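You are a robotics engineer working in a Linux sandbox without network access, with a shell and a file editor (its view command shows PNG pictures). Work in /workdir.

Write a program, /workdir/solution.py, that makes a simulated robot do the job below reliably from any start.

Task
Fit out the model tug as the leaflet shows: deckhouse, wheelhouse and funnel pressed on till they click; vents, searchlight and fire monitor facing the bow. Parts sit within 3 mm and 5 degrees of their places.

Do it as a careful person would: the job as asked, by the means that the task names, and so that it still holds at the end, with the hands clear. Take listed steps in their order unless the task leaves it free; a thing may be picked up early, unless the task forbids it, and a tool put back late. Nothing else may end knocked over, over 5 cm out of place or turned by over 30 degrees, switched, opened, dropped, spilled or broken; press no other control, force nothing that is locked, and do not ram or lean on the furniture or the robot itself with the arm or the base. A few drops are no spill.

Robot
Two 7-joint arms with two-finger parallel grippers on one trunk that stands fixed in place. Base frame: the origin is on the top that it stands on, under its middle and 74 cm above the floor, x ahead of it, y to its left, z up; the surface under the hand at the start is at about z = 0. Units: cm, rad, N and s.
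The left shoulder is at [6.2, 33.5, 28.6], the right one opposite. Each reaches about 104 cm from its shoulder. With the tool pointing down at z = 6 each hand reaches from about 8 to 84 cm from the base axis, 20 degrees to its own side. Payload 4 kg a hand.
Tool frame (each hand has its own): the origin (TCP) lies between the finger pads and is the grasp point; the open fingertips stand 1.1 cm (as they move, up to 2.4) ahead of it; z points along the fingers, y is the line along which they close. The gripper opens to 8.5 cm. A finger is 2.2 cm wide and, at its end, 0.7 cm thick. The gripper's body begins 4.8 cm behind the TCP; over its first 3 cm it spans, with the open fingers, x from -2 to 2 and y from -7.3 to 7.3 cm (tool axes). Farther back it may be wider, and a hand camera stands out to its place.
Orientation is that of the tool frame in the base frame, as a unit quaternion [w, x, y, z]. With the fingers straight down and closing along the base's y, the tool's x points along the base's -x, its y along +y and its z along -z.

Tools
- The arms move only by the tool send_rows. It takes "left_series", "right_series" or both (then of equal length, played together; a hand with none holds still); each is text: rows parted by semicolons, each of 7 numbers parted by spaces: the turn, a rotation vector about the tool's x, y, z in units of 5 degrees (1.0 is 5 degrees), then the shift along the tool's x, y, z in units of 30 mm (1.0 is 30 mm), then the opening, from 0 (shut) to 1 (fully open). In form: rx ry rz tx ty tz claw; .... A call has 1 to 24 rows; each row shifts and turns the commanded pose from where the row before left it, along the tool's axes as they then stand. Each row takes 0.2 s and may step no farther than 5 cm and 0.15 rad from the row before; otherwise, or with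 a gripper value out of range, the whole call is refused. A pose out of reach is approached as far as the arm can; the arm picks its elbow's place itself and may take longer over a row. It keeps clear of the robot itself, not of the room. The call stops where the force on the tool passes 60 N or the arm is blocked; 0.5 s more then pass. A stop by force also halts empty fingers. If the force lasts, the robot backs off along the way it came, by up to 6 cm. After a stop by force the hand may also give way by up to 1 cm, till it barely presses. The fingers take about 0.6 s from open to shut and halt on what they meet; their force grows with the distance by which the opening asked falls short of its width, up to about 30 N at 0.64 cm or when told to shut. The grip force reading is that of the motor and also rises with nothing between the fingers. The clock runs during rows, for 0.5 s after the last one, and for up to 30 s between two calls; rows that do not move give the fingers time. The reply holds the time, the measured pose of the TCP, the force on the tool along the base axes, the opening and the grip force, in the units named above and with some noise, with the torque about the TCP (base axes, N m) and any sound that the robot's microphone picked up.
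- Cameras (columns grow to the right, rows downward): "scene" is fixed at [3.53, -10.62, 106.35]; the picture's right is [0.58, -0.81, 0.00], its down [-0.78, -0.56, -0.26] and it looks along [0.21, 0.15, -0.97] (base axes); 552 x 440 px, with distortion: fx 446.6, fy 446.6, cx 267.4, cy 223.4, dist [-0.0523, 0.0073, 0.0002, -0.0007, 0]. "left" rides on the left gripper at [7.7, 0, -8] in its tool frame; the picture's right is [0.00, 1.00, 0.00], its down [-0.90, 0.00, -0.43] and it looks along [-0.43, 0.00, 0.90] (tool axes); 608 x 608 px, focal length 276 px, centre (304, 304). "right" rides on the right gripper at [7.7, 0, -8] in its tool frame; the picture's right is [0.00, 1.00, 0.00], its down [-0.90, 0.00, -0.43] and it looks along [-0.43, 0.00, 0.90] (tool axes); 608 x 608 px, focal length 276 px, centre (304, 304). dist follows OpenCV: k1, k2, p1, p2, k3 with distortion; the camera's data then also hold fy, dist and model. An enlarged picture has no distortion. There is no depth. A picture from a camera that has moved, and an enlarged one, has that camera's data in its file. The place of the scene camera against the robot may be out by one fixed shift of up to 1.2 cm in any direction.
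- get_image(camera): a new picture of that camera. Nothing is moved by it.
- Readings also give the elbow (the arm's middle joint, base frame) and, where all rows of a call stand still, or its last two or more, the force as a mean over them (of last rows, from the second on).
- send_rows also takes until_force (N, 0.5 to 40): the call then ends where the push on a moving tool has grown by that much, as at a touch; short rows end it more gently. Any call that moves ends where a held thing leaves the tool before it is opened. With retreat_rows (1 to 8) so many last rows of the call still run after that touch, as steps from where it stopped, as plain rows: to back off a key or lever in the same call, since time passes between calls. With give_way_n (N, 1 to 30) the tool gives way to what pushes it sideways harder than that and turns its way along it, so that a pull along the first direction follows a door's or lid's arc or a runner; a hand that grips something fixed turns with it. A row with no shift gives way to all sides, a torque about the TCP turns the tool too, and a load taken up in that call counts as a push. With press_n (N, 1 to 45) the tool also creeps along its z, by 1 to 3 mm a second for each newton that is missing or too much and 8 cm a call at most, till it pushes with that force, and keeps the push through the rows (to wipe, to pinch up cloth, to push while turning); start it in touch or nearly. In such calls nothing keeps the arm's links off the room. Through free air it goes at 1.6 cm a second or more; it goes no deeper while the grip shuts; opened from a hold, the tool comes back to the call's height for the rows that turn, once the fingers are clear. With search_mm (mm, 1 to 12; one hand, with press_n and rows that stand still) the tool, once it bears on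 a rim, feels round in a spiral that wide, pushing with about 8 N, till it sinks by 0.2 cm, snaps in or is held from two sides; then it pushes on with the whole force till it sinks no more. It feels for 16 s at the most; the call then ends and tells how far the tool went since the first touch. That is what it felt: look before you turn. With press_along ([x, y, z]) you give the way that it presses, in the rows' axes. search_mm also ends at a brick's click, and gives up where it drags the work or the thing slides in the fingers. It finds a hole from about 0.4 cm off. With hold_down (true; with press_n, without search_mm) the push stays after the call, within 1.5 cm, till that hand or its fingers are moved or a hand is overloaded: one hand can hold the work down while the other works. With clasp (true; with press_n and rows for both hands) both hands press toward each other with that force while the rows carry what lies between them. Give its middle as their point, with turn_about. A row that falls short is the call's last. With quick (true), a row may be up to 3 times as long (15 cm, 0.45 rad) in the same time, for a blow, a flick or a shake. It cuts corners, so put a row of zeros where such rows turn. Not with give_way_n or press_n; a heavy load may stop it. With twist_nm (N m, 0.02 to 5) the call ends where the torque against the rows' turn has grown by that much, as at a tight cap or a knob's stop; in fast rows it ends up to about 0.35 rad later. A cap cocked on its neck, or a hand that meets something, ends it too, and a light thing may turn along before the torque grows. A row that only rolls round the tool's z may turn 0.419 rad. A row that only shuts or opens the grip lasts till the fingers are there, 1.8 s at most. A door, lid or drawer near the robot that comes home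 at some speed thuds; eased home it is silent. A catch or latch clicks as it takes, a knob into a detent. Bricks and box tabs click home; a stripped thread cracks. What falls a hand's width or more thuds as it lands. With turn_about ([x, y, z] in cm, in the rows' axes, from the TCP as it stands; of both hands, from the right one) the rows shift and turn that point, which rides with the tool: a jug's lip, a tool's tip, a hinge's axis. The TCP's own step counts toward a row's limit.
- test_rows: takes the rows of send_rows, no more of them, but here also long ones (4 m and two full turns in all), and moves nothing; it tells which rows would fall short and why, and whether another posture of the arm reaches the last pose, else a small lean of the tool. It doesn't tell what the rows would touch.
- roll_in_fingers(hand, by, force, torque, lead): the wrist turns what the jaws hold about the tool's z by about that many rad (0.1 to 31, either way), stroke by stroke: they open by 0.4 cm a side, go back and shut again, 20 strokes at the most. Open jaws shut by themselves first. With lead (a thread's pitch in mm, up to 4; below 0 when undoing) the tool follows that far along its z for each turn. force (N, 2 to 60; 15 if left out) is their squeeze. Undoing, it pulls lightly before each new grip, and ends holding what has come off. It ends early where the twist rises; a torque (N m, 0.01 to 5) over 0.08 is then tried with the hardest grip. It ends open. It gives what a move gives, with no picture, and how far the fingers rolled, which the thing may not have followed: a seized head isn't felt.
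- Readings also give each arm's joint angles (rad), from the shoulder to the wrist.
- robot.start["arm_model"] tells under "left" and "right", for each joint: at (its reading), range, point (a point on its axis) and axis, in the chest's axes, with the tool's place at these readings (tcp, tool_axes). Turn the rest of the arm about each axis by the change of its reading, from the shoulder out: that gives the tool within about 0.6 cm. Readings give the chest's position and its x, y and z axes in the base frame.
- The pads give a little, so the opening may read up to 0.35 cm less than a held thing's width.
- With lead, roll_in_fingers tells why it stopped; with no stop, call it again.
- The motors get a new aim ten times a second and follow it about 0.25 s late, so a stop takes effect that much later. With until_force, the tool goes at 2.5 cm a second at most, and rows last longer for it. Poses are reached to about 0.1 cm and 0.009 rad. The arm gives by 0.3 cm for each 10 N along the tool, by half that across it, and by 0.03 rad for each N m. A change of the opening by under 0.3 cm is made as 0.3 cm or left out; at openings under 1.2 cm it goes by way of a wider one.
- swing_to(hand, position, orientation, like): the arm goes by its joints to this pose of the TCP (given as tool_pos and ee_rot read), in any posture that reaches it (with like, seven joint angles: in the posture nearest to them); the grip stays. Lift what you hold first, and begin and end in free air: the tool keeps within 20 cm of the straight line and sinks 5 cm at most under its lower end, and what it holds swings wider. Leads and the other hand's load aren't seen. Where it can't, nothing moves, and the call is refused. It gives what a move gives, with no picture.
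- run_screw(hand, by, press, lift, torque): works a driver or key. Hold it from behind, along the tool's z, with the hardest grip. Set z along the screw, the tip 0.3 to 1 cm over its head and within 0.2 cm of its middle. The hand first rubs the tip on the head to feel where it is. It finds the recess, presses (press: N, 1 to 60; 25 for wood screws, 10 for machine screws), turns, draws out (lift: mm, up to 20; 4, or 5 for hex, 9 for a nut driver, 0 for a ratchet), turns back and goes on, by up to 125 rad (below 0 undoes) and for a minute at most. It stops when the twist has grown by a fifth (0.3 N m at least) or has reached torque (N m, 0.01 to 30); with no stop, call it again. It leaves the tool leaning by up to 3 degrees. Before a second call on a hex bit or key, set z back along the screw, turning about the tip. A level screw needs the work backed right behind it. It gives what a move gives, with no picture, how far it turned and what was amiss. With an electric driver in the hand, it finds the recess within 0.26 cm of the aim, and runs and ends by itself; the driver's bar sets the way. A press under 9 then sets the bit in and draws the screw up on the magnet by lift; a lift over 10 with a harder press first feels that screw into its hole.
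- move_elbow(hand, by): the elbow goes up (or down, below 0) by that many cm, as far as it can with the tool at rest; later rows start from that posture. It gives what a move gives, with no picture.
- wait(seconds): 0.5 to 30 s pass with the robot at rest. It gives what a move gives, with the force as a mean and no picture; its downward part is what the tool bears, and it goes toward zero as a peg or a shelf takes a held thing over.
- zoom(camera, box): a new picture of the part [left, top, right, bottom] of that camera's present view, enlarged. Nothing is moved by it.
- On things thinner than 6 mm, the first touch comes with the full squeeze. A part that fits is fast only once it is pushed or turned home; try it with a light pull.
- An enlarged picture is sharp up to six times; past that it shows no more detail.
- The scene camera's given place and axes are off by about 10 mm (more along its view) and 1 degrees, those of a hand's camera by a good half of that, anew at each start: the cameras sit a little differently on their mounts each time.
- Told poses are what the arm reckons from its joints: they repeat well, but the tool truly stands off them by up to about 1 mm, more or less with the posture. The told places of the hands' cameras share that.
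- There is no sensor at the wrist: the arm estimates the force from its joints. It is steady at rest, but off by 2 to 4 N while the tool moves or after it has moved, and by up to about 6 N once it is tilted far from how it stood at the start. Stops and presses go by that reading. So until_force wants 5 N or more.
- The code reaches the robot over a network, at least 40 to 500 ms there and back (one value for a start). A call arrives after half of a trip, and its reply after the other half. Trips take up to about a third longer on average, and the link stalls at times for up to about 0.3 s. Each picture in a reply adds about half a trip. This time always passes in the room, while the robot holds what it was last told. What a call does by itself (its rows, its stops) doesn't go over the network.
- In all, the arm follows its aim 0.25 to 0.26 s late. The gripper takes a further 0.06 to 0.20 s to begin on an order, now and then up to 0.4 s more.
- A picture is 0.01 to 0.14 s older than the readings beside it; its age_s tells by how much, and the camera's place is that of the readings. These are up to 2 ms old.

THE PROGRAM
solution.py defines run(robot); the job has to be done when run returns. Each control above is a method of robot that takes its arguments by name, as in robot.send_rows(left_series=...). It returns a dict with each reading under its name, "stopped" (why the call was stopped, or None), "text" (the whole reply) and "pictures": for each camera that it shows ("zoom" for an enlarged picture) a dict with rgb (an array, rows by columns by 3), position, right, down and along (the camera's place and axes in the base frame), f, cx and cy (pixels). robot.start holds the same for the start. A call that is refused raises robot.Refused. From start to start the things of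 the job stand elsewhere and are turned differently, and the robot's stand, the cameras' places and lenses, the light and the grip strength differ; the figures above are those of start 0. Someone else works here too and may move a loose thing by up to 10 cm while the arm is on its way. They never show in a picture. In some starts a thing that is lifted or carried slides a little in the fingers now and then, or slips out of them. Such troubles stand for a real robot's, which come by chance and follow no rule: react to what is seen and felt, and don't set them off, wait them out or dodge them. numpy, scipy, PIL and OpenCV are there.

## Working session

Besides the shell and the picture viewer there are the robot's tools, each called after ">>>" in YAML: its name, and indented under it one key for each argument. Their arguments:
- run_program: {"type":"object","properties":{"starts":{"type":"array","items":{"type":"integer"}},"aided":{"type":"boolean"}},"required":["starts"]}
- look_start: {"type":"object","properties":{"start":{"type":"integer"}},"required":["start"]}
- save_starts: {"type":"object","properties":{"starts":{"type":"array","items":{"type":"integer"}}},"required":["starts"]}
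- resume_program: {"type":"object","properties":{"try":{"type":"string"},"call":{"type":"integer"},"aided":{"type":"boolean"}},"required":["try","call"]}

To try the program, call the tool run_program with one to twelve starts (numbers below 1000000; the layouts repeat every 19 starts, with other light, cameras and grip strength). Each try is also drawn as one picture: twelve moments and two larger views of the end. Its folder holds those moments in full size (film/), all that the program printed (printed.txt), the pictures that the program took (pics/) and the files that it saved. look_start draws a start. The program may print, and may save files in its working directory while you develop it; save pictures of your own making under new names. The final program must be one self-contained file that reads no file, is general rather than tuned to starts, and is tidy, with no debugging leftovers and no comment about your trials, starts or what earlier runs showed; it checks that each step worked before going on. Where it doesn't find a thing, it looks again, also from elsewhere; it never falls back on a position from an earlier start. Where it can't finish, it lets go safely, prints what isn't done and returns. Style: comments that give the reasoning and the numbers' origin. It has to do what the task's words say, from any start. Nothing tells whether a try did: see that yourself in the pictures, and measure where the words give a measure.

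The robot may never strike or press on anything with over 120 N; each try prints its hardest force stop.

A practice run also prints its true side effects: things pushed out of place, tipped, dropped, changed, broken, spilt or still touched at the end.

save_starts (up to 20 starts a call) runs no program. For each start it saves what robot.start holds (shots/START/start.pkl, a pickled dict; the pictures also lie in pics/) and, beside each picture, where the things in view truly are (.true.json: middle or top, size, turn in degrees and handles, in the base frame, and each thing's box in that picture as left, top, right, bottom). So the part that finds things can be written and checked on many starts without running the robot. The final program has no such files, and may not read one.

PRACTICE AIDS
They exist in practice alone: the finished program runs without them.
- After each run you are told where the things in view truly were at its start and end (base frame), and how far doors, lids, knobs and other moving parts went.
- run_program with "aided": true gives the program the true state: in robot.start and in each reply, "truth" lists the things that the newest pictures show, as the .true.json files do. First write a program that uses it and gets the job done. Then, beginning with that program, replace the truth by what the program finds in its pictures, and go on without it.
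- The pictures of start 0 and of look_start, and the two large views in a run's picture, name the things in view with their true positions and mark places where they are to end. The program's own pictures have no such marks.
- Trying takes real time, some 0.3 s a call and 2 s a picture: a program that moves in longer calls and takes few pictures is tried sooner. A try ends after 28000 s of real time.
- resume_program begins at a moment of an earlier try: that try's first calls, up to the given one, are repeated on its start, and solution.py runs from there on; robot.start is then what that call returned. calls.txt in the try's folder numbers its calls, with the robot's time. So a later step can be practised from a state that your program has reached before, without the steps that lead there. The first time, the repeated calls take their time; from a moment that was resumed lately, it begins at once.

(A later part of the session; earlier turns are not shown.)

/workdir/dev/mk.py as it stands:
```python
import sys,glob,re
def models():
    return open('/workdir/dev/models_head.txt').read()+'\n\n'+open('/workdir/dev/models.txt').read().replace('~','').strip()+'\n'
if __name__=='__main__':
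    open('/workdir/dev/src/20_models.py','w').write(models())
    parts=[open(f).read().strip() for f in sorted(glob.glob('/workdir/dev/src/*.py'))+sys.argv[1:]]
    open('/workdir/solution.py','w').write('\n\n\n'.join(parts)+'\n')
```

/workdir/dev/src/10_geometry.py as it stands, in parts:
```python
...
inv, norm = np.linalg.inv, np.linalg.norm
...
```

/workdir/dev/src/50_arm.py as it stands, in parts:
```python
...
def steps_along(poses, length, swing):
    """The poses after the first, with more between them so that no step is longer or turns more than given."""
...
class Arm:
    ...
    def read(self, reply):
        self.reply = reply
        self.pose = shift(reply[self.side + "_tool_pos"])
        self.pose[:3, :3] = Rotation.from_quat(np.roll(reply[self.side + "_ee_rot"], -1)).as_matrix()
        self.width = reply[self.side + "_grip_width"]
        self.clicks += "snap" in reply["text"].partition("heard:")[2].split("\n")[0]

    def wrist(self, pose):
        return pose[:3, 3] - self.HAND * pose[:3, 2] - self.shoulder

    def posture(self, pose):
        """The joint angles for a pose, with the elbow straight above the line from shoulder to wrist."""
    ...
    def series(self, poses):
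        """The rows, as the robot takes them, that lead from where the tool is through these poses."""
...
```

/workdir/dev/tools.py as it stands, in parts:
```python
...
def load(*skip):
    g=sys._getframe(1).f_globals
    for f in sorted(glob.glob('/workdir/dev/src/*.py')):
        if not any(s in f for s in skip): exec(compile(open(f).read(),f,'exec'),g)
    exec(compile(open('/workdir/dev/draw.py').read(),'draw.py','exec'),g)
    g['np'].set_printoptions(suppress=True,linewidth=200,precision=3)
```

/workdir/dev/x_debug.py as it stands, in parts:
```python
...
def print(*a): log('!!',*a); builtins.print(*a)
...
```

>>> run_program:
  starts: [227,232,236,237,239,241,243]
  aided: true

```text
start 227: the program ran to its end; ended at 2126 s after 1543 calls; force stops 0; side effects: none; picture: runs/018_start227/film.png
truly, at the start (base frame, cm): tug hull on its plinth middle [21.9, 3.2, 3.8], turned 25.0 degrees; wheelhouse roof middle [40.2, -30.1, 1.8], turned 50.0 degrees; brass searchlight middle [35.6, -15.6, 2.1], turned 45.0 degrees; red fire monitor middle [34.2, -25.5, 2.2], turned 75.0 degrees; yellow mast middle [22.1, -41.9, 0.5], turned 26.0 degrees; cowl vent middle [30.1, 28.3, 2.5], turned -143.0 degrees; cowl vent middle [27.1, 20.4, 0.6], turned 38.0 degrees; green anchor windlass middle [30.1, -24.4, 1.9], turned -22.0 degrees; blue towing winch middle [17.6, 38.3, 2.0], turned -138.0 degrees; orange lifeboat middle [17.2, 26.5, 0.9], turned -177.0 degrees; flagstaff middle [23.6, 26.1, 3.6], turned -90.0 degrees; white deckhouse middle [41.9, 32.9, 2.4], turned 38.0 degrees; brown wheelhouse middle [18.0, -15.8, 2.2], turned -77.0 degrees; yellow funnel middle [42.7, 17.9, 1.3], turned -157.0 degrees; tug leaflet middle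 [55.3, -3.0, 13.3], turned -89.0 degrees; deckhouse board middle [29.8, 32.0, 0.8], turned -90.0 degrees
truly, at the end (base frame, cm): tug hull on its plinth middle [21.9, 3.2, 3.8], turned 25.0 degrees; wheelhouse roof middle [26.0, 5.1, 11.9], turned 26.0 degrees; brass searchlight middle [26.8, 4.2, 13.2], turned 25.0 degrees; red fire monitor middle [26.2, 6.6, 13.3], turned 26.0 degrees; yellow mast middle [35.0, -24.1, 1.4], turned 18.0 degrees; cowl vent middle [18.6, 0.1, 10.2], turned 25.0 degrees; cowl vent middle [17.4, 2.6, 10.2], turned 25.0 degrees; green anchor windlass middle [31.1, 7.6, 7.2], turned 25.0 degrees; blue towing winch middle [14.9, -0.1, 7.6], turned 25.0 degrees; orange lifeboat middle [11.8, -1.6, 7.3], turned -155.0 degrees; flagstaff middle [8.8, -3.0, 8.9], turned 25.0 degrees; white deckhouse middle [22.4, 3.4, 7.8], turned 25.0 degrees; brown wheelhouse middle [25.9, 5.1, 10.1], turned 25.0 degrees; yellow funnel middle [20.6, 2.6, 10.9], turned 150.0 degrees; deckhouse board middle [29.8, 32.0, 0.8], turned -90.0 degrees; wheelhouse board middle [29.8, -25.0, 0.8], turned -90.0 degrees
The deckhouse has slid in the fingers.
FAULT hull0
The ship has been moved.
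The winch has slid in the fingers.
The winch has slid in the fingers.
FAULT board
The lifeboat has slid in the fingers.
The port vent has slid in the fingers.
Setback: the fingers did not get hold of the mast.
Setback: the fingers did not get hold of the mast.
Setback: the fingers did not get hold of the mast.
Setback: the fingers did not get hold of the mast.
Setback: the fingers did not get hold of the mast.
Setback: the fingers did not get hold of the mast.
Setback: the fingers did not get hold of the mast.
Setback: the fingers did not get hold of the mast.
Setback: the fingers did not get hold of the mast.
Stopped: too many tries.
Not fitted: mast.
off: ['mast [ -1.  -30.3 -12.2] y-7 t93']
3246s real, cpu 303, 293 MB, elbow -50

start 232: the program ran to its end; ended at 1621 s after 1473 calls; force stops 0; side effects: none; picture: runs/018_start232/film.png
truly, at the start (base frame, cm): tug hull on its plinth middle [29.0, 3.7, 3.8], turned -119.0 degrees; wheelhouse roof middle [35.0, -22.7, 1.8], turned -92.0 degrees; brass searchlight middle [19.6, -23.9, 2.1], turned 11.0 degrees; red fire monitor middle [27.9, -30.5, 2.2], turned -141.0 degrees; yellow mast middle [38.2, -17.4, 5.9], turned -95.0 degrees; cowl vent middle [32.1, 22.4, 2.5], turned 9.0 degrees; cowl vent middle [17.9, 38.6, 1.6], turned 176.0 degrees; green anchor windlass middle [25.6, -24.3, 1.9], turned -101.0 degrees; blue towing winch middle [21.8, 38.6, 2.3], turned -166.0 degrees; orange lifeboat middle [28.8, 34.5, 2.0], turned -173.0 degrees; flagstaff middle [23.6, 26.1, 3.6], turned -90.0 degrees; white deckhouse middle [39.6, 37.2, 2.5], turned -123.0 degrees; brown wheelhouse middle [26.4, -35.6, 2.4], turned -101.0 degrees; yellow funnel middle [15.6, 26.9, 1.3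], turned 74.0 degrees; tug leaflet middle [55.5, -1.0, 13.3], turned -92.0 degrees; deckhouse board middle [29.8, 32.0, 0.8], turned -90.0 degrees
truly, at the end (base frame, cm): tug hull on its plinth middle [29.0, 3.7, 3.8], turned -119.0 degrees; wheelhouse roof middle [35.9, -22.6, 1.8], turned -91.0 degrees; brass searchlight middle [19.6, -23.9, 2.1], turned 11.0 degrees; red fire monitor middle [27.9, -30.5, 2.2], turned -141.0 degrees; yellow mast middle [38.2, -17.4, 5.9], turned -95.0 degrees; cowl vent middle [32.3, 6.8, 10.2], turned -119.0 degrees; cowl vent middle [29.9, 8.2, 10.2], turned -118.0 degrees; green anchor windlass middle [24.1, -5.2, 7.2], turned -119.0 degrees; blue towing winch middle [32.7, 10.6, 7.6], turned 61.0 degrees; orange lifeboat middle [34.3, 13.6, 7.3], turned -119.0 degrees; flagstaff middle [35.9, 16.4, 8.9], turned -119.0 degrees; white deckhouse middle [28.7, 3.3, 7.8], turned -119.0 degrees; brown wheelhouse middle [26.8, -0.1, 10.1], turned -119.0 degrees; yellow funnel middle [29.7, 5.1, 10.9], turned -48.0 degrees; deckhouse board middle [29.8, 32.0, 0.8], turned -90.0 degrees; wheelhouse board middle [30.3, -26.4, 0.8], turned -90.0 degrees
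The windlass has slid in the fingers.
FAULT hull1
The ship has been moved.
The ship has been moved.
The flagstaff has slid in the fingers.
FAULT hull2
The ship has been moved.
The flagstaff does not sit right.
The flagstaff does not sit right.
The flagstaff does not sit right.
Setback: the funnel slipped out of the fingers.
FAULT hull3
The ship has been moved.
Setback: the ship is not made out.
The roof has slid in the fingers.
The ship has been moved.
Setback: the ship is not made out.
The ship has been moved.
Setback: the ship is not made out.
The ship has been moved.
Setback: the ship is not made out.
The ship has been moved.
Setback: the ship is not made out.
The ship has been moved.
Setback: the ship is not made out.
The ship has been moved.
Setback: the ship is not made out.
The ship has been moved.
Setback: the ship is not made out.
The ship has been moved.
Setback: the ship is not made out.
The ship has been moved.
Setback: the ship is not made out.
Stopped: too many tries.
Not fitted: roof, fire monitor, searchlight, mast.
off: ['roof [ 15.4  18.8 -10.1] y28 t0', 'fire monitor [ 25.3  14.4 -11.1] y-22 t0', 'searchlight [ 24.1   6.4 -11.1] y130 t0', 'mast [12.7 18.3 -7.7] y24 t0']
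2999s real, cpu 310, 289 MB, elbow -40

start 236: the program ran to its end; ended at 905 s after 662 calls; force stops 0; side effects: none; picture: runs/018_start236/film.png
truly, at the start (base frame, cm): tug hull on its plinth middle [29.0, 2.1, 3.8], turned -179.0 degrees; wheelhouse roof middle [46.4, -27.6, 1.7], turned 52.0 degrees; brass searchlight middle [38.9, -32.3, 2.1], turned 12.0 degrees; red fire monitor middle [21.6, -20.2, 0.4], turned -87.0 degrees; yellow mast middle [34.3, -21.2, 5.9], turned -75.0 degrees; cowl vent middle [37.1, 36.1, 2.5], turned -23.0 degrees; cowl vent middle [42.5, 20.3, 0.6], turned 15.0 degrees; green anchor windlass middle [34.5, -33.2, 1.9], turned 27.0 degrees; blue towing winch middle [22.9, 26.1, 2.0], turned 94.0 degrees; orange lifeboat middle [24.3, 40.5, 2.0], turned 109.0 degrees; flagstaff middle [28.6, 26.1, 3.6], turned -90.0 degrees; white deckhouse middle [46.0, 30.4, 2.5], turned 17.0 degrees; brown wheelhouse middle [42.4, -17.1, 2.4], turned 51.0 degrees; yellow funnel middle [25.0, 33.0, 3.2], turned -130.0 degrees; deckhouse board middle [34.8, 32.0, 0.8], turned -90.0 degrees; tug leaflet middle [59.9, -0.4, 13.3], turned -86.0 degrees
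truly, at the end (base frame, cm): tug hull on its plinth middle [29.0, 2.1, 3.8], turned -179.0 degrees; wheelhouse roof middle [46.4, -27.6, 1.7], turned 52.0 degrees; brass searchlight middle [38.9, -32.3, 2.1], turned 12.0 degrees; red fire monitor middle [21.6, -20.2, 0.4], turned -87.0 degrees; yellow mast middle [34.3, -21.2, 5.9], turned -75.0 degrees; cowl vent middle [37.0, 36.1, 2.5], turned -23.0 degrees; cowl vent middle [42.5, 20.3, 0.6], turned 15.0 degrees; green anchor windlass middle [34.5, -33.2, 1.9], turned 27.0 degrees; blue towing winch middle [22.9, 26.1, 2.0], turned 93.0 degrees; orange lifeboat middle [24.3, 40.5, 2.0], turned 109.0 degrees; flagstaff middle [28.6, 26.1, 3.6], turned -90.0 degrees; white deckhouse middle [47.6, 30.9, 2.3], turned 14.0 degrees; brown wheelhouse middle [42.4, -17.1, 2.4], turned 51.0 degrees; yellow funnel middle [25.0, 33.0, 3.2], turned -130.0 degrees; deckhouse board middle [34.8, 32.0, 0.8], turned -90.0 degrees; wheelhouse board middle [34.8, -25.0, 0.8], turned -90.0 degrees
The deckhouse has slid in the fingers.
FAULT hull0
The ship has been moved.
Setback: the ship is not made out.
The deckhouse has slid in the fingers.
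The deckhouse has slid in the fingers.
The ship has been moved.
Setback: the ship is not made out.
The deckhouse has slid in the fingers.
The ship has been moved.
Setback: the ship is not made out.
The deckhouse has slid in the fingers.
Setback: the deckhouse slipped out of the fingers.
The deckhouse has slid in the fingers.
The ship has been moved.
Setback: the ship is not made out.
The deckhouse has slid in the fingers.
The ship has been moved.
Setback: the ship is not made out.
The deckhouse has slid in the fingers.
The deckhouse has slid in the fingers.
The ship has been moved.
Setback: the ship is not made out.
The deckhouse has slid in the fingers.
The ship has been moved.
Setback: the ship is not made out.
The deckhouse has slid in the fingers.
The ship has been moved.
Setback: the ship is not made out.
The deckhouse has slid in the fingers.
The ship has been moved.
Setback: the ship is not made out.
Stopped: too many tries.
Not fitted: deckhouse, windlass, winch, lifeboat, flagstaff, port vent, starboard vent, funnel, wheelhouse, roof, fire monitor, searchlight, mast.
off: ['deckhouse [-19.5 -28.5  -5.5] y-167 t6', 'windlass [-15.   35.4  -5.3] y26 t0', 'winch [ 13.6 -24.1  -5.6] y-88 t23', 'lifeboat [ 15.3 -38.5  -5.2] y-72 t0', 'flagstaff [ 14.6 -24.   -5.3] y89 t0', 'port vent [ -9.4 -19.4  -9.6] y-166 t89', 'starboard vent [ -9.4 -16.6  -9.6] y-166 t89', 'funnel [  5.1 -31.   -7.7] y-0 t0', 'wheelhouse [-17.4  19.4  -7.7] y-130 t0', 'roof [-21.2  30.  -10.2] y-129 t15', 'fire monitor [  2.6  21.  -12.9] y92 t93', 'searchlight [-13.9  35.8 -11.1] y-169 t0', 'mast [-6.2 23.4 -7.7] y-76 t0']
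1496s real, cpu 160, 286 MB, elbow -37

start 237: the program ran to its end; ended at 1688 s after 1484 calls; force stops 0; side effects: none; picture: runs/018_start237/film.png
truly, at the start (base frame, cm): tug hull on its plinth middle [29.6, -5.0, 3.8], turned 145.0 degrees; wheelhouse roof middle [26.9, -29.2, 1.8], turned -171.0 degrees; brass searchlight middle [30.2, -39.7, 2.1], turned -67.0 degrees; red fire monitor middle [44.7, -32.7, 2.2], turned 107.0 degrees; yellow mast middle [40.1, -33.9, 5.9], turned -32.0 degrees; cowl vent middle [36.4, 29.0, 2.5], turned -177.0 degrees; cowl vent middle [23.4, 26.4, 2.5], turned -153.0 degrees; green anchor windlass middle [30.3, -35.1, 1.9], turned 26.0 degrees; blue towing winch middle [23.8, 17.2, 2.3], turned 56.0 degrees; orange lifeboat middle [29.6, 32.9, 2.0], turned -152.0 degrees; flagstaff middle [28.3, 20.7, 3.6], turned -88.0 degrees; white deckhouse middle [41.2, 17.3, 2.5], turned -85.0 degrees; brown wheelhouse middle [38.3, -40.2, 2.4], turned 101.0 degrees; yellow funnel middle [43.0, 30.9, 3.2], turned 39.0 degrees; tug leaflet middle [61.5, 5.4, 13.3], turned -91.0 degrees; wheelhouse board middle [34.8, -31.5, 0.8], turned -89.0 degrees
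truly, at the end (base frame, cm): tug hull on its plinth middle [29.6, -5.0, 3.8], turned 145.0 degrees; wheelhouse roof middle [25.9, -2.4, 11.9], turned 145.0 degrees; brass searchlight middle [26.3, -1.2, 13.2], turned 145.0 degrees; red fire monitor middle [24.6, -2.9, 13.3], turned 145.0 degrees; yellow mast middle [28.5, -4.2, 13.6], turned -35.0 degrees; cowl vent middle [32.4, -8.6, 10.2], turned 145.0 degrees; cowl vent middle [34.0, -6.3, 10.2], turned 145.0 degrees; green anchor windlass middle [21.2, 0.9, 7.2], turned 145.0 degrees; blue towing winch middle [36.0, -9.4, 7.6], turned 145.0 degrees; orange lifeboat middle [38.8, -11.4, 7.3], turned 145.0 degrees; flagstaff middle [41.5, -13.2, 8.9], turned 146.0 degrees; white deckhouse middle [29.2, -4.7, 7.8], turned 145.0 degrees; brown wheelhouse middle [26.0, -2.4, 10.1], turned 145.0 degrees; yellow funnel middle [30.8, -5.8, 10.9], turned 9.0 degrees; blue t-shirt middle [35.9, 55.1, 3.9], its own corners (two of the hem, then the upper outer ends) [[27.8, 55.6, 0.6], [35.4, 57.4, 0.5], [37.5, 45.3, 0.5], [29.8, 62.4, 0.7]], the middle of its top edge [45.1, 49.9, 0.6], 17% lying open; wheelhouse board middle [34.8, -31.5, 0.8], turned -89.0 degrees
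FAULT hull0
The ship has been moved.
Setback: the deckhouse does not go onto its pegs.
The ship has been moved.
Setback: the ship is not made out.
The ship has been moved.
Setback: the ship is not made out.
The ship has been moved.
Setback: the ship is not made out.
The ship has been moved.
Setback: the ship is not made out.
The ship has been moved.
Setback: the ship is not made out.
The ship has been moved.
Setback: the ship is not made out.
The ship has been moved.
FAULT board
The tug is fitted out.
off: []
2915s real, cpu 293, 287 MB, elbow -50

start 239: the program ran to its end; ended at 1243 s after 1032 calls; force stops 0; side effects: none; picture: runs/018_start239/film.png
truly, at the start (base frame, cm): tug hull on its plinth middle [26.5, 3.2, 3.8], turned -174.0 degrees; wheelhouse roof middle [41.4, -37.3, 1.8], turned -33.0 degrees; brass searchlight middle [32.6, -38.1, 2.1], turned -177.0 degrees; red fire monitor middle [35.8, -28.4, 2.2], turned 97.0 degrees; yellow mast middle [41.3, -27.4, 5.9], turned -12.0 degrees; cowl vent middle [23.0, 24.5, 1.6], turned 65.0 degrees; cowl vent middle [29.0, 33.2, 2.5], turned 173.0 degrees; green anchor windlass middle [23.4, -25.6, 1.9], turned 93.0 degrees; blue towing winch middle [22.4, 36.6, 1.8], turned 167.0 degrees; orange lifeboat middle [35.0, 25.8, 2.0], turned 66.0 degrees; flagstaff middle [28.6, 21.1, 3.6], turned -90.0 degrees; white deckhouse middle [42.9, 21.3, 2.5], turned -85.0 degrees; brown wheelhouse middle [39.3, -19.6, 2.4], turned -22.0 degrees; yellow funnel middle [35.0, 33.2, 3.2], turned -90.0 degrees; deckhouse board middle [34.8, 27.0, 0.8], turned -90.0 degrees; tug leaflet middle [62.7, -5.0, 13.3], turned -91.0 degrees
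truly, at the end (base frame, cm): tug hull on its plinth middle [26.5, 3.2, 3.8], turned -174.0 degrees; wheelhouse roof middle [22.1, 2.7, 11.9], turned -175.0 degrees; brass searchlight middle [21.6, 3.9, 13.2], turned -174.0 degrees; red fire monitor middle [21.3, 1.5, 13.3], turned -175.0 degrees; yellow mast middle [25.1, 3.1, 13.6], turned 6.0 degrees; cowl vent middle [30.7, 5.1, 10.2], turned -174.0 degrees; cowl vent middle [31.0, 2.3, 10.2], turned -173.0 degrees; green anchor windlass middle [16.4, 2.1, 7.2], turned -174.0 degrees; blue towing winch middle [34.2, 4.1, 7.6], turned -174.0 degrees; orange lifeboat middle [37.6, 4.4, 7.3], turned 7.0 degrees; flagstaff middle [40.9, 4.8, 8.9], turned -174.0 degrees; white deckhouse middle [26.0, 3.2, 7.8], turned -174.0 degrees; brown wheelhouse middle [22.1, 2.8, 10.1], turned -174.0 degrees; yellow funnel middle [28.0, 3.4, 10.9], turned -97.0 degrees; blue t-shirt middle [35.9, 55.2, 3.9], its own corners (two of the hem, then the upper outer ends) [[27.8, 55.7, 0.6], [35.4, 57.5, 0.5], [37.5, 45.3, 0.5], [29.9, 62.5, 0.7]], the middle of its top edge [45.1, 49.9, 0.6], 17% lying open; wheelhouse board middle [31.4, -28.3, 0.8], turned -99.0 degrees
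The windlass has slid in the fingers.
FAULT hull1
The ship has been moved.
FAULT hull2
The ship has been moved.
The starboard vent has slid in the fingers.
The starboard vent does not sit right.
The roof has slid in the fingers.
FAULT hull3
The roof has slid in the fingers.
The ship has been moved.
The tug is fitted out.
off: []
2181s real, cpu 303, 334 MB, elbow -38

start 241: the program ran to its end; ended at 1593 s after 1298 calls; force stops 0; side effects: none; picture: runs/018_start241/film.png
truly, at the start (base frame, cm): tug hull on its plinth middle [25.3, 12.5, 3.8], turned 158.0 degrees; wheelhouse roof middle [39.2, -28.1, 1.8], turned 2.0 degrees; brass searchlight middle [29.5, -15.8, 2.1], turned -27.0 degrees; red fire monitor middle [33.6, -30.7, 1.3], turned -176.0 degrees; yellow mast middle [24.0, -29.4, 5.9], turned -168.0 degrees; cowl vent middle [29.6, 40.7, 2.5], turned 25.0 degrees; cowl vent middle [20.0, 26.2, 1.6], turned 110.0 degrees; green anchor windlass middle [19.2, -16.7, 1.9], turned 10.0 degrees; blue towing winch middle [28.5, 45.9, 2.3], turned 81.0 degrees; orange lifeboat middle [35.1, 29.9, 2.0], turned 76.0 degrees; flagstaff middle [23.6, 31.1, 3.6], turned -90.0 degrees; white deckhouse middle [39.2, 39.8, 2.5], turned -171.0 degrees; brown wheelhouse middle [37.1, -16.8, 2.4], turned 11.0 degrees; yellow funnel middle [34.7, 46.4, 3.2], turned -92.0 degrees; tug leaflet middle [55.8, 4.4, 13.3], turned -92.0 degrees; wheelhouse board middle [29.8, -20.0, 0.8], turned -90.0 degrees
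truly, at the end (base frame, cm): tug hull on its plinth middle [25.3, 12.5, 3.8], turned 158.0 degrees; wheelhouse roof middle [39.4, -28.2, 1.8], turned 1.0 degrees; brass searchlight middle [29.5, -15.8, 2.1], turned -27.0 degrees; red fire monitor middle [33.6, -30.7, 1.3], turned -176.0 degrees; yellow mast middle [24.0, -29.4, 5.9], turned -168.0 degrees; cowl vent middle [29.8, 12.1, 10.2], turned 158.0 degrees; cowl vent middle [28.8, 9.5, 10.2], turned 158.0 degrees; green anchor windlass middle [15.8, 16.3, 7.2], turned -22.0 degrees; blue towing winch middle [32.5, 9.6, 7.6], turned 158.0 degrees; orange lifeboat middle [35.7, 8.2, 7.3], turned -22.0 degrees; flagstaff middle [38.7, 7.0, 8.9], turned 158.0 degrees; white deckhouse middle [24.8, 12.7, 7.8], turned 158.0 degrees; brown wheelhouse middle [21.2, 14.1, 10.1], turned 158.0 degrees; yellow funnel middle [26.7, 11.9, 10.9], turned -21.0 degrees; deckhouse board middle [29.8, 37.0, 0.8], turned -90.0 degrees; wheelhouse board middle [29.8, -20.0, 0.8], turned -90.0 degrees
The winch has slid in the fingers.
FAULT hull1
The ship has been moved.
FAULT hull2
The ship has been moved.
FAULT hull3
The ship has been moved.
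Setback: the ship is not made out.
The ship has been moved.
Setback: the ship is not made out.
The ship has been moved.
Setback: the ship is not made out.
The ship has been moved.
Setback: the ship is not made out.
The ship has been moved.
Setback: the ship is not made out.
The ship has been moved.
Setback: the ship is not made out.
The ship has been moved.
Setback: the ship is not made out.
The ship has been moved.
Setback: the ship is not made out.
The ship has been moved.
Setback: the ship is not made out.
The ship has been moved.
Setback: the ship is not made out.
Stopped: too many tries.
Not fitted: roof, fire monitor, searchlight, mast.
off: ['roof [-32.6  32.4 -10.1] y-157 t0', 'fire monitor [-29.1  35.7 -12. ] y26 t0', 'searchlight [-19.1  25.9 -11.1] y175 t0', 'mast [-15.8  39.3  -7.7] y34 t0']
2974s real, cpu 252, 295 MB, elbow -38

start 243: the program ran to its end; ended at 1486 s after 1103 calls; force stops 0; side effects: none; picture: runs/018_start243/film.png
truly, at the start (base frame, cm): tug hull on its plinth middle [30.1, 4.2, 3.8], turned 157.0 degrees; wheelhouse roof middle [38.2, -25.1, 1.8], turned -122.0 degrees; brass searchlight middle [41.6, -15.4, 2.1], turned -55.0 degrees; red fire monitor middle [31.4, -31.2, 1.3], turned -44.0 degrees; yellow mast middle [45.9, -30.9, 5.0], turned 180.0 degrees; cowl vent middle [31.8, 34.1, 2.5], turned -123.0 degrees; cowl vent middle [44.6, 27.9, 2.5], turned -124.0 degrees; green anchor windlass middle [31.3, -24.8, 1.9], turned 77.0 degrees; blue towing winch middle [27.3, 46.2, 2.3], turned 7.0 degrees; orange lifeboat middle [32.8, 24.8, 0.9], turned 70.0 degrees; flagstaff middle [28.4, 30.7, 3.6], turned -89.0 degrees; white deckhouse middle [41.6, 36.7, 2.5], turned -89.0 degrees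; brown wheelhouse middle [40.7, -10.1, 2.4], turned 84.0 degrees; yellow funnel middle [26.0, 36.3, 3.2], turned -122.0 degrees; tug leaflet middle [61.9, -1.3, 13.3], turned -86.0 degrees; wheelhouse board middle [34.8, -20.0, 0.8], turned -90.0 degrees
truly, at the end (base frame, cm): tug hull on its plinth middle [30.1, 4.2, 3.8], turned 157.0 degrees; wheelhouse roof middle [26.0, 6.0, 11.9], turned 157.0 degrees; brass searchlight middle [26.1, 7.2, 13.2], turned 157.0 degrees; red fire monitor middle [24.8, 5.2, 13.3], turned 158.0 degrees; yellow mast middle [28.9, 4.7, 13.6], turned 157.0 degrees; cowl vent middle [34.7, 3.8, 10.2], turned 157.0 degrees; cowl vent middle [33.6, 1.2, 10.2], turned 158.0 degrees; green anchor windlass middle [20.7, 8.2, 7.2], turned 157.0 degrees; blue towing winch middle [37.3, 1.1, 7.6], turned -23.0 degrees; orange lifeboat middle [40.5, -0.2, 7.3], turned 157.0 degrees; flagstaff middle [43.5, -1.5, 8.9], turned 156.0 degrees; white deckhouse middle [29.7, 4.4, 7.8], turned 157.0 degrees; brown wheelhouse middle [26.1, 5.9, 10.1], turned 157.0 degrees; yellow funnel middle [31.5, 3.6, 10.9], turned -162.0 degrees; deckhouse board middle [34.6, 36.7, 0.8], turned -89.0 degrees; wheelhouse board middle [34.8, -20.0, 0.8], turned -90.0 degrees
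FAULT hull1
The ship has been moved.
FAULT hull2
The ship has been moved.
FAULT hull3
The ship has been moved.
Setback: the ship is not made out.
The ship has been moved.
The tug is fitted out.
off: []
2370s real, cpu 249, 287 MB, elbow -38
```

```bash
cd /workdir/dev; rm -rf ../runs/018*/pics; ./lg 018_start227 200 | grep -A22 "PLAN mast" | grep -v "others" | head -42; grep -h "MOVED.*board" ../runs/018*/log.txt
```

```text
PLAN mast right 5s at 2754s #1211 final=False w=1.27 y=[0.09 1. 0] tip=[-0.43 0.04 1.26] lean 40->40 spare 1.5 take=[22.77 -36.66 2.99] leave=[39.29 -27.05 3.87]
 take mast v[208] 6:83/75/100 c=[22.12 -41.92 0.5] t93 y24 TRUE d=[0 0 0] t93 y26
 go grip #1222 t=1730 p=[22.86 -36.69 3.02] F=[2. -2. 2.] w=1.32 
 best_fit mast v[209] 3:74/65/66 c=[22.1 -41.95 3.91] t93 y22 TRUE d=[-0.1 0.1 0] t93 y15
 best_fit mast v[209] 3:71/64/68 c=[22.1 -41.95 3.97] t93 y17 TRUE d=[-0.1 0 -0.1] t93 y15
 grip v209 [-0.01 -0.01 0.01] [0 0 0] w=1.32 t93 y22 TRUE d=[-0.1 0.1 0] t93 y15
 best_fit mast v[210] 3:74/62/66 c=[34.98 -24.03 3.34] t93 y-95 TRUE d=[0 0 0] t93 y-102
 best_fit mast v[210] 3:76/66/66 c=[34.99 -24.03 3.38] t93 y-101 TRUE d=[0 0 -0.1] t93 y-102
 grip v210 [-0.01 0 0.01] [0 0 0.] w=1.32 t93 y-95 TRUE d=[0 0 0] t93 y-102
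 go lay #1232 t=1748 until_force=5 p=[39.36 -27.16 3.85] F=[2. 0 2.] w=1.32 row 12 touch
 ** MOVED #1233 yellow mast [35.1, -24.0, 1.5] y-118 t91 -> [35.0, -24.1, 1.4] y18 t93
 go grip #1233 t=1749 p=[39.35 -27.15 3.85] F=[2. 0 1.] w=2.9 
 found mast v[211, 213] 18:85/88/100 low 0.94 c=[35.02 -24.05 1.45] t93 y-158 TRUE d=[0 -0.1 0] t93 y18
PLAN mast right 8s at 2839s #1255 final=False w=1.27 y=[0.1 -1. 0] tip=[0.58 0.06 1.1] lean 56->37 spare 1.5 take=[36.5 -25.19 3.55] leave=[36.85 -24.84 3.89]
 take mast v[215] 21:87/88/100 c=[35.01 -24. 1.41] t93 y-158 TRUE d=[0 -0.1 0] t93 y18
 go take #1263 t=1784 until_force=8 p=[34.13 -23.3 5.56] F=[3. 0 1.] w=2.77 right hand out of reach, approached as far as the arm can: row 9 (row 9: the arm would meet the robot's body; short by 0.5 c
 go take #1264 t=1784 until_force=8 p=[34.13 -23.29 5.56] F=[3. 0 1.] w=2.77 right hand out of reach, approached as far as the arm can: row 1 (row 1: the arm would meet the robot's body; short by 0.5 
 go grip #1265 t=1786 p=[34.13 -23.29 5.56] F=[3. 0 1.] w=2.77 
!! Setback: the fingers did not get hold of the mast.
 found mast v[216, 218] 19:84/89/100 low 0.87 c=[35.02 -24.04 1.44] t93 y29 TRUE d=[0 -0.1 0] t93 y18
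PLAN mast right 8s at 2897s #1288 final=False w=0.60 y=[-0.13 0.99 0] tip=[-0.32 -0.04 2.91] lean 56->37 spare 1.5 take=[35.1 -24.09 3.25] leave=[36.41 -22.92 5.69]
 take mast v[220] 21:86/86/100 c=[34.97 -24.01 1.46] t93 y29 TRUE d=[0 -0.1 -0.1] t93 y18
 go take #1297 t=1824 until_force=8 p=[32.63 -22.22 5.29] F=[2. -1. 1.] w=2.11 right hand out of reach, approached as far as the arm can: row 6 (row 6: the arm would meet the robot's body; short by 0.
 go take #1298 t=1825 until_force=8 p=[32.63 -22.21 5.29] F=[2. -1. 1.] w=2.11 right hand out of reach, approached as far as the arm can: row 1 (row 1: the arm would meet the robot's body; short by 0.
 go grip #1299 t=1827 p=[32.63 -22.21 5.29] F=[2. -1. 1.] w=2.11 
!! Setback: the fingers did not get hold of the mast.
 found mast v[221, 223] 18:84/89/100 low 0.92 c=[35.01 -24.06 1.41] t93 y-160 TRUE d=[0 0 0] t93 y18
PLAN mast right 8s at 2955s #1322 final=False w=0.67 y=[0.09 -1. 0] tip=[0.56 0.04 4.32] lean 56->37 spare 1.5 take=[33.95 -23.26 3.33] leave=[36.65 -22.85 7.1]
 take mast v[225] 19:86/89/100 c=[34.99 -24.01 1.39] t93 y-160 TRUE d=[0 -0.1 0.] t93 y18
 go take #1331 t=1865 until_force=8 p=[32.55 -22.12 4.48] F=[3. 0 2.] w=2.15 right hand out of reach, approached as far as the arm can: row 7 (row 7: the arm would meet the robot's body; short by 0.5 
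 go take #1332 t=1866 until_force=8 p=[32.55 -22.12 4.48] F=[3. 0 2.] w=2.15 right hand out of reach, approached as far as the arm can: row 1 (row 1: the arm would meet the robot's body; short by 0.4 
 go grip #1333 t=1868 p=[32.55 -22.12 4.48] F=[3. 0 2.] w=2.15 
!! Setback: the fingers did not get hold of the mast.
 found mast v[226, 228] 18:84/89/100 low 0.95 c=[35.02 -24.06 1.43] t93 y18 TRUE d=[0 0 0] t93 y18
PLAN mast right 6s at 3008s #1355 final=False w=1.27 y=[-0.08 1. 0] tip=[-0.59 -0.05 1.1] lean 56->37 spare 1.5 take=[36.49 -25.2 3.53] leave=[36.85 -24.87 3.9]
 take mast v[230] 21:85/90/100 c=[35. -24.02 1.38] t93 y18 TRUE d=[0 -0.1 0.] t93 y18
 go take #1363 t=1904 until_force=8 p=[34.32 -23.52 5.41] F=[2. 0 1.] w=2.77 right hand out of reach, approached as far as the arm can: row 10 (row 10: the arm would meet the robot's body; short by 0.
 go take #1364 t=1905 until_force=8 p=[34.33 -23.51 5.41] F=[3. 0 1.] w=2.77 right hand out of reach, approached as far as the arm can: row 1 (row 1: the arm would meet the robot's body; short by 0.5 
 go grip #1365 t=1906 p=[34.33 -23.51 5.41] F=[2. 0 1.] w=2.77 
!! Setback: the fingers did not get hold of the mast.
 found mast v[231, 233] 18:85/89/100 low 0.93 c=[35.02 -24.03 1.43] t93 y-159 TRUE d=[0 -0.1 0] t93 y18
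PLAN mast right 6s at 3056s #1388 final=False w=1.27 y=[0.09 -1. 0] tip=[0.58 0.05 1.11] lean 56->37 spare 1.5 take=[36.49 -25.18 3.54] leave=[36.85 -24.85 3.9]
```

```bash
cd /workdir/dev; sed -n '1250,1266p' ../runs/018_start227/calls.txt; grep -h "would meet\|out of reach" ../runs/01[4-8]*/log.txt | sed 's/.*hand out of reach/:/' | cut -c1-220 | sed -E 's/[0-9.]+/N/g' | sort | uniq -c; grep -l "out of reach" ../runs/01[4-8]*/log.txt
cat > x_probe.py <<'E'
def run(robot):
    np.set_printoptions(suppress=True,precision=1,linewidth=200)
    import pickle
    S=pickle.load(open('/workdir/shots/4/start.pkl','rb')) if 0 else None
    class A(Arm):
        def __init__(s,robot,side):
            s.robot,s.side=robot,side; s.sign=-1; s.clicks=0; s.shoulder=np.array([6.2,-33.5,28.6]); s.read(robot.start); s.opening=s.width
    a=A(robot,'right'); print(a.pose, a.reply['right_joint angles'], a.reply['right_elbow'], a.reply['left_tool_pos'],a.wrist(a.pose)+a.shoulder, a.posture(a.pose))
    take=a.pose.copy(); take[:3,3]=(36.5,-25.19,3.55)
    print(robot.test_rows(**a.series([take]))['text'])
    print(robot.test_rows(**a.series(steps_along([a.pose,take],.5,1)))['text'])
    for z in (15,21,27,33):
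      print('z',z)
      for x in (22,18,14,10):
        s=''
        for y in (-24,-20,-16,-12,-8,-4,0,4,8):
            p=a.pose.copy(); p[:3,3]=np.array([x,y,z])+31*p[:3,2]
            t=robot.test_rows(**a.series(steps_along([a.pose,p],2,1)))['text']; t1=robot.test_rows(**a.series([p]))['text']
            s+=f" {norm(a.wrist(p)):3.0f}"+''.join('B' if "meet" in u else 'x' if 'fall short' in u else '.' for u in (t,t1))
        print(x,s)
E
python3 mk.py x_probe.py
```

```text
1250 1766.2 s zoom
1251 1766.7 s zoom
1252 1769.3 s test_rows
1253 1769.6 s test_rows
1254 1769.9 s test_rows
1255 1770.2 s test_rows
1256 1770.6 s test_rows
1257 1773.0 s send_rows
1258 1775.6 s send_rows
1259 1777.7 s send_rows
1260 1778.8 s move_elbow
1261 1779.2 s zoom
1262 1780.8 s send_rows
1263 1783.5 s send_rows
1264 1784.5 s send_rows
1265 1785.9 s send_rows
1266 1788.7 s send_rows
     18 :, approached as far as the arm can: row N (row N: the arm would meet the robot's body; short by N cm and N rad)
      1 left across -N N N [N N   N] z [-N   N -N] x [-N  N  N] gap -N left hand would fall short: row N, N (row N: the arm would meet the robot's body; short by N cm and N rad; no clear postur
      1 left across N N -N [N N  N] z [ N  N -N] x [-N  N  N  ] gap -N left hand would fall short: row N, N, N (row N: the arm would meet the robot's body; short by N cm and N rad; no clear posture
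      1 left across N N N [N N   N] z [ N  N -N] x [-N  N  N  ] gap -N left hand would fall short: row N, N, N (row N: the arm would meet the robot's body; short by N cm and N rad; no clear posture re
      1 left along -N N N [N N   N] z [ N  N -N] x [N N N] gap N left hand would fall short: row N, N (row N: the arm would meet the robot's body; short by N cm and N rad; no clear posture reac
      1 left along N N N [N N   N] z [ N  N -N] x [-N -N  N  ] gap -N left hand would fall short: row N, N (row N: the arm would meet the robot's body; short by N cm and N rad; no clear posture reaches
      1 left along N N N [N N   N] z [ N  N -N] x [N N N  ] gap -N left hand would fall short: row N, N (row N: the arm would meet the robot's body; short by N cm and N rad; no clear posture reaches th
      1 left along N N N [N N   N] z [-N -N -N] x [ N  N -N] gap -N left hand would fall short: row N, N, N (row N: the arm would meet the robot's body; short by N cm and N rad; no clear post
      1 left along N N N [N N   N] z [-N -N -N] x [-N -N  N] gap -N left hand would fall short: row N, N, N (row N: the arm would meet the robot's body; short by N cm and N rad; no clear post
      1 left along N N N [N N  N] z [-N -N  -N] x [ N  N -N] gap -N left hand would fall short: row N, N, N (row N: the arm would meet the robot's body; short by N cm and N rad; no clear post
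      1 left along N N N [N N  N] z [-N -N  -N] x [-N -N  N] gap -N left hand would fall short: row N, N, N (row N: the arm would meet the robot's body; short by N cm and N rad; no clear post
      1 right across -N N N [N N   N] z [-N   N -N] x [-N  N  N] gap -N right hand would fall short: row N, N (row N: the arm would meet the other arm; short by N cm and N rad; no clear posture
      1 right across N N -N [N N  N] z [ N  N -N] x [-N  N  N  ] gap -N right hand would fall short: row N, N, N (row N: the arm would meet the other arm; short by N cm and N rad; no clear posture r
      1 right across N N N [N N   N] z [ N  N -N] x [ N -N  N  ] gap -N right hand would fall short: row N, N (row N: the arm would meet the other arm; short by N cm and N rad; another posture of the a
      1 right across N N N [N N   N] z [ N  N -N] x [-N  N  N  ] gap -N right hand would fall short: row N, N, N (row N: the arm would meet the other arm; short by N cm and N rad; no clear posture rea
      1 right along -N N N [N N  N] z [ N  N  -N] x [-N -N -N] gap N right hand would fall short: row N, N (row N: the arm would meet the other arm; short by N cm and N rad; another posture of
      1 right along -N N N [N N  N] z [ N  N  -N] x [N N N] gap N right hand would fall short: row N, N (row N: the arm would meet the other arm; short by N cm and N rad; another posture of th
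      1 right along N N N [N N   N] z [ N  N -N] x [-N -N  N  ] gap -N right hand would fall short: row N, N, N (row N: the arm would meet the other arm; short by N cm and N rad; no clear posture reach
      1 right along N N N [N N   N] z [ N  N -N] x [N N N  ] gap -N right hand would fall short: row N, N, N (row N: the arm would meet the other arm; short by N cm and N rad; no clear posture reaches
      1 right along N N N [N N  N] z [-N -N  -N] x [ N  N -N] gap -N right hand would fall short: row N, N, N (row N: the arm would meet the other arm; short by N cm and N rad; no clear postu
      1 right along N N N [N N  N] z [-N -N  -N] x [-N -N  N] gap -N right hand would fall short: row N, N, N (row N: the arm would meet the other arm; short by N cm and N rad; no clear postu
../runs/018_start227/log.txt
```

>>> resume_program:
  try: "018_start227"
  call: 1262
  aided: true

```text
start 227: the program ran to its end; ended at 1874 s after 290 calls; force stops 0; side effects: none; picture: runs/019_start227/film.png
truly, at the start (base frame, cm): tug hull on its plinth middle [21.9, 3.2, 3.8], turned 25.0 degrees; wheelhouse roof middle [40.2, -30.1, 1.8], turned 50.0 degrees; brass searchlight middle [35.6, -15.6, 2.1], turned 45.0 degrees; red fire monitor middle [34.2, -25.5, 2.2], turned 75.0 degrees; yellow mast middle [22.1, -41.9, 0.5], turned 26.0 degrees; cowl vent middle [30.1, 28.3, 2.5], turned -143.0 degrees; cowl vent middle [27.1, 20.4, 0.6], turned 38.0 degrees; green anchor windlass middle [30.1, -24.4, 1.9], turned -22.0 degrees; blue towing winch middle [17.6, 38.3, 2.0], turned -138.0 degrees; orange lifeboat middle [17.2, 26.5, 0.9], turned -177.0 degrees; flagstaff middle [23.6, 26.1, 3.6], turned -90.0 degrees; white deckhouse middle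 [41.9, 32.9, 2.4], turned 38.0 degrees; brown wheelhouse middle [18.0, -15.8, 2.2], turned -77.0 degrees; yellow funnel middle [42.7, 17.9, 1.3], turned -157.0 degrees; tug leaflet middle [55.3, -3.0, 13.3], turned -89.0 degrees; deckhouse board middle [29.8, 32.0, 0.8], turned -90.0 degrees
truly, at the end (base frame, cm): tug hull on its plinth middle [21.9, 3.2, 3.8], turned 25.0 degrees; wheelhouse roof middle [26.0, 5.1, 11.9], turned 26.0 degrees; brass searchlight middle [26.8, 4.2, 13.2], turned 25.0 degrees; red fire monitor middle [26.2, 6.6, 13.3], turned 26.0 degrees; yellow mast middle [35.0, -24.1, 1.4], turned 18.0 degrees; cowl vent middle [18.6, 0.1, 10.2], turned 25.0 degrees; cowl vent middle [17.4, 2.6, 10.2], turned 25.0 degrees; green anchor windlass middle [31.1, 7.6, 7.2], turned 25.0 degrees; blue towing winch middle [14.9, -0.1, 7.6], turned 25.0 degrees; flagstaff middle [8.8, -3.0, 8.9], turned 25.0 degrees; white deckhouse middle [22.4, 3.4, 7.8], turned 25.0 degrees; brown wheelhouse middle [25.9, 5.1, 10.1], turned 25.0 degrees; yellow funnel middle [20.6, 2.6, 10.9], turned 150.0 degrees; wheelhouse board middle [29.8, -25.0, 0.8], turned -90.0 degrees; tug leaflet middle [55.5, -3.0, 13.3], turned -90.0 degrees; deckhouse board middle [29.8, 32.0, 0.8], turned -90.0 degrees
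[[  0.4  -0.6   0.7  31.7]
 [ -0.3  -0.8  -0.5 -21.5]
 [  0.8  -0.   -0.6   7.6]
 [  0.    0.    0.    1. ]] [1.785, 0.934, 0.56, 2.433, 0.972, 0.527, -2.985] [-0.61, 0.41, 53.29] [31.04, 39.27, 32.04] [11.2 -5.9 24.9] [ 1.4  0.9 -0.   2.4  1.2  0.9 -3.3]
right hand would fall short: row 1 (row 1: the arm would meet the robot's body; short by 4.1 cm and 0.0 rad; another posture of the arm reaches the last pose)
right hand would fall short: row 8, 9, 10, 11, 12, 13, 14, 15 (row 8: the arm would meet the robot's body; short by 0.5 cm and 0.0 rad; another posture of the arm reaches the last pose)
z 15
22   23BB  25BB  27BB  30BB  33..  36..  39..  43..  46..
18   20BB  23BB  25BB  28BB  31BB  35..  38..  42..  45..
14   18BB  21BB  23BB  27BB  30BB  33..  37..  41..  44..
10   17BB  20BB  22BB  26BB  29BB  33BB  36..  40..  44..
z 21
22   20BB  22BB  25BB  28..  31..  34..  38..  41..  45..
18   17BB  19BB  22BB  26BB  29..  33..  36..  40..  44..
14   14BB  17BB  21BB  24BB  28BB  31..  35..  39..  43..
10   13BB  16BB  19BB  23BB  27BB  31..  35..  38..  42..
z 27
22   19BB  21BB  24BB  27..  30..  34..  37..  41..  44..
18   15BB  18BB  21BB  25xx  28..  32..  36..  39..  43..
14   12BB  16BB  19BB  23xx  27..  31..  34..  38..  42..
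10   10BB  14BB  18BB  22BB  26..  30..  34..  38..  42..
z 33
22   19xx  21xx  24xx  27..  30..  34..  37..  41..  45..
18   16xx  18xx  22xx  25..  28..  32..  36..  40..  43..
14   13xx  16xx  20xx  23xx  27..  31..  35..  39..  42..
10   11xx  15xx  18xx  22xx  26..  30..  34..  38..  42..
```

```bash
cd /workdir/dev; cat > /tmp/b.py <<'E'
import pickle,numpy as np,sys
np.set_printoptions(suppress=True,precision=1)
for d in sys.argv[1:]:
    R=pickle.load(open(f'/workdir/runs/{d}/rec.pkl','rb')); last={}
    for r in R:
        if r['kind']!='view': continue
        for k in ('left board','right board'):
            P=r['things'].get(k)
            if P is not None and (k not in last or abs(P-last[k]).max()>.1): print(d,r['n'],r['call'],r['by'],k,P[:2,3],round(np.degrees(np.arctan2(P[1,0],P[0,0])),1)); last[k]=P
    print(list(r['truth']) if 'truth' in r else list([x for x in R if x['kind']=='view'][-1]['truth']))
E
python3 /tmp/b.py 018_start239 018_start232 018_start243; ./lg 018_start239 | grep -n "others\|PLAN\|!!" | cut -c1-120 | sed -n 1,70p
```

```text
018_start239 4 47 get_bearings right board [ 31.4 -28.3] -99.5
018_start239 11 108 get_bearings left board [34.8 27.1] -89.8
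['tug hull on its plinth', 'wheelhouse roof', 'brass searchlight', 'red fire monitor', 'yellow mast', 'cowl vent', 'green anchor windlass', 'blue towing winch', 'orange lifeboat', 'flagstaff', 'white deckhouse', 'brown wheelhouse', 'yellow funnel', 'deckhouse board', 'wheelhouse board', 'tug leaflet', 'wash basket']
018_start232 4 48 get_bearings right board [ 30.2 -26.4] -90.4
018_start232 11 111 get_bearings left board [29.9 32. ] -90.3
018_start232 14 128 overlook left board [29.8 32. ] -90.1
['tug hull on its plinth', 'wheelhouse roof', 'brass searchlight', 'red fire monitor', 'yellow mast', 'cowl vent', 'green anchor windlass', 'blue towing winch', 'orange lifeboat', 'flagstaff', 'white deckhouse', 'brown wheelhouse', 'yellow funnel', 'wheelhouse board', 'tug leaflet', 'deckhouse board', 'wash basket']
018_start243 4 48 get_bearings right board [ 34.8 -20. ] -90.2
018_start243 11 110 get_bearings left board [34.6 36.7] -89.5
018_start243 14 126 overlook left board [34.5 36.6] -89.4
['tug hull on its plinth', 'wheelhouse roof', 'brass searchlight', 'red fire monitor', 'yellow mast', 'cowl vent', 'green anchor windlass', 'blue towing winch', 'orange lifeboat', 'flagstaff', 'white deckhouse', 'brown wheelhouse', 'yellow funnel', 'wheelhouse board', 'tug leaflet', 'deckhouse board', 'wash basket']
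21: others boar78/95 life69/91 flag59/69 port57/66 star12/71 funn75/70
23:PLAN deckhouse left 3s at 570s #137 final=True w=4.80 y=[0 1. 0.] tip=[0 0 0.8] lean 0->0 spare 1.5 take=[42.87 21.27
47: others boar79/98 whee72/57 roof69/96 fire69/93 sear51/79 mast67/82
49:PLAN windlass right 3s at 689s #203 final=True w=1.96 y=[-1. 0 0] tip=[0 0.47 0.52] lean 16->16 spare 1.5 take=[23.53
65:!! The windlass has slid in the fingers.
79: others boar78/97 life72/92 flag70/69 port61/81 star51/77 funn71/69
81:PLAN aside winch left 56s at 854s #259 final=False w=3.89 y=[-0.38 -0.91 -0.18] tip=[-0.55 0.2 2.07] lean 30->47 spar
82:PLAN winch left 67s at 854s #259 final=False w=3.89 y=[-0.38 -0.91 -0.18] tip=[-0.55 0.2 2.07] lean 30->47 spare 1.5 
93: others hull52/85 boar79/96 life67/92 flag59/71 port63/47 star5/76 funn71/70
95:PLAN winch left 2s at 900s #297 final=True w=3.58 y=[0 1. 0.] tip=[0 0 0.4] lean 0->0 spare 1.5 take=[43.11 19.83 3.5
102:!! FAULT hull1
107:!! The ship has been moved.
124: others boar83/96 flag63/69 port62/74 star39/76 funn69/59
126:PLAN lifeboat left 25s at 998s #357 final=True w=2.02 y=[-1. 0 0.] tip=[0 0 1.1] lean 0->0 spare 1.5 take=[34.97 25.
149: others hull60/83 boar85/97 port53/78 star41/83 funn66/68
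151:PLAN flagstaff left 8s at 1075s #413 final=True w=1.08 y=[0 -1. 0] tip=[-0.04 0 0.85] lean 8->8 spare 1.5 take=[28.5
170:!! FAULT hull2
172:!! The ship has been moved.
177: others boar75/99 star49/76 funn59/70
179:PLAN port vent left 2s at 1181s #488 final=True w=1.31 y=[1. 0 0.] tip=[0.06 0.14 1.41] lean 8->8 spare 1.5 take=[29
200: others boar80/99 funn63/73
202:PLAN starboard vent left 2s at 1287s #543 final=True w=1.31 y=[-1. 0 0] tip=[0.06 0.28 1.44] lean 16->16 spare 1.5 t
241:!! The starboard vent has slid in the fingers.
252:!! The starboard vent does not sit right.
253: others hull69/76 boar79/97 funn72/86
255:PLAN starboard vent left 2s at 1368s #599 final=True w=1.31 y=[1. 0 0.] tip=[0.06 0 1.4] lean 0->0 spare 1.5 take=[3
262: others boar86/98
264:PLAN funnel left 3s at 1411s #633 final=True w=2.72 y=[0 -1. 0.] tip=[0 0 2.] lean 0->0 spare 1.5 take=[34.95 33.12 
287: others boar77/96 roof72/95 fire56/90 sear53/73 mast66/83
289:PLAN wheelhouse right 2s at 1519s #697 final=True w=3.88 y=[0 -1. 0.] tip=[0 0 0.7] lean 0->0 spare 1.5 take=[39.28 
312: others boar69/98 fire60/84 sear46/80 mast62/79
314:PLAN roof right 2s at 1629s #759 final=True w=4.45 y=[0 -1. 0.] tip=[0 0 0.35] lean 18->0 spare 1.5 take=[41.89 -37.
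328:!! The roof has slid in the fingers.
330:!! FAULT hull3
341:!! The roof has slid in the fingers.
344:!! The ship has been moved.
361: others boar82/99 sear48/73 mast58/75
363:PLAN fire monitor right 2s at 1739s #829 final=True w=1.10 y=[0 -1. 0] tip=[-0.84 0 0.92] lean 32->32 spare 0.9 take
385: others boar85/98 mast60/77
387:PLAN searchlight right 2s at 1835s #887 final=True w=1.38 y=[-1. 0 0.] tip=[0.04 0 1.] lean 0->0 spare 1.5 take=[32.
410: others boar77/98
412:PLAN mast right 3s at 1969s #949 final=True w=0.72 y=[1. 0 0.] tip=[0 0 5.] lean 0->0 spare 1.5 take=[41.29 -27.43 8
449:!! The tug is fitted out.
463:!! off: []
```

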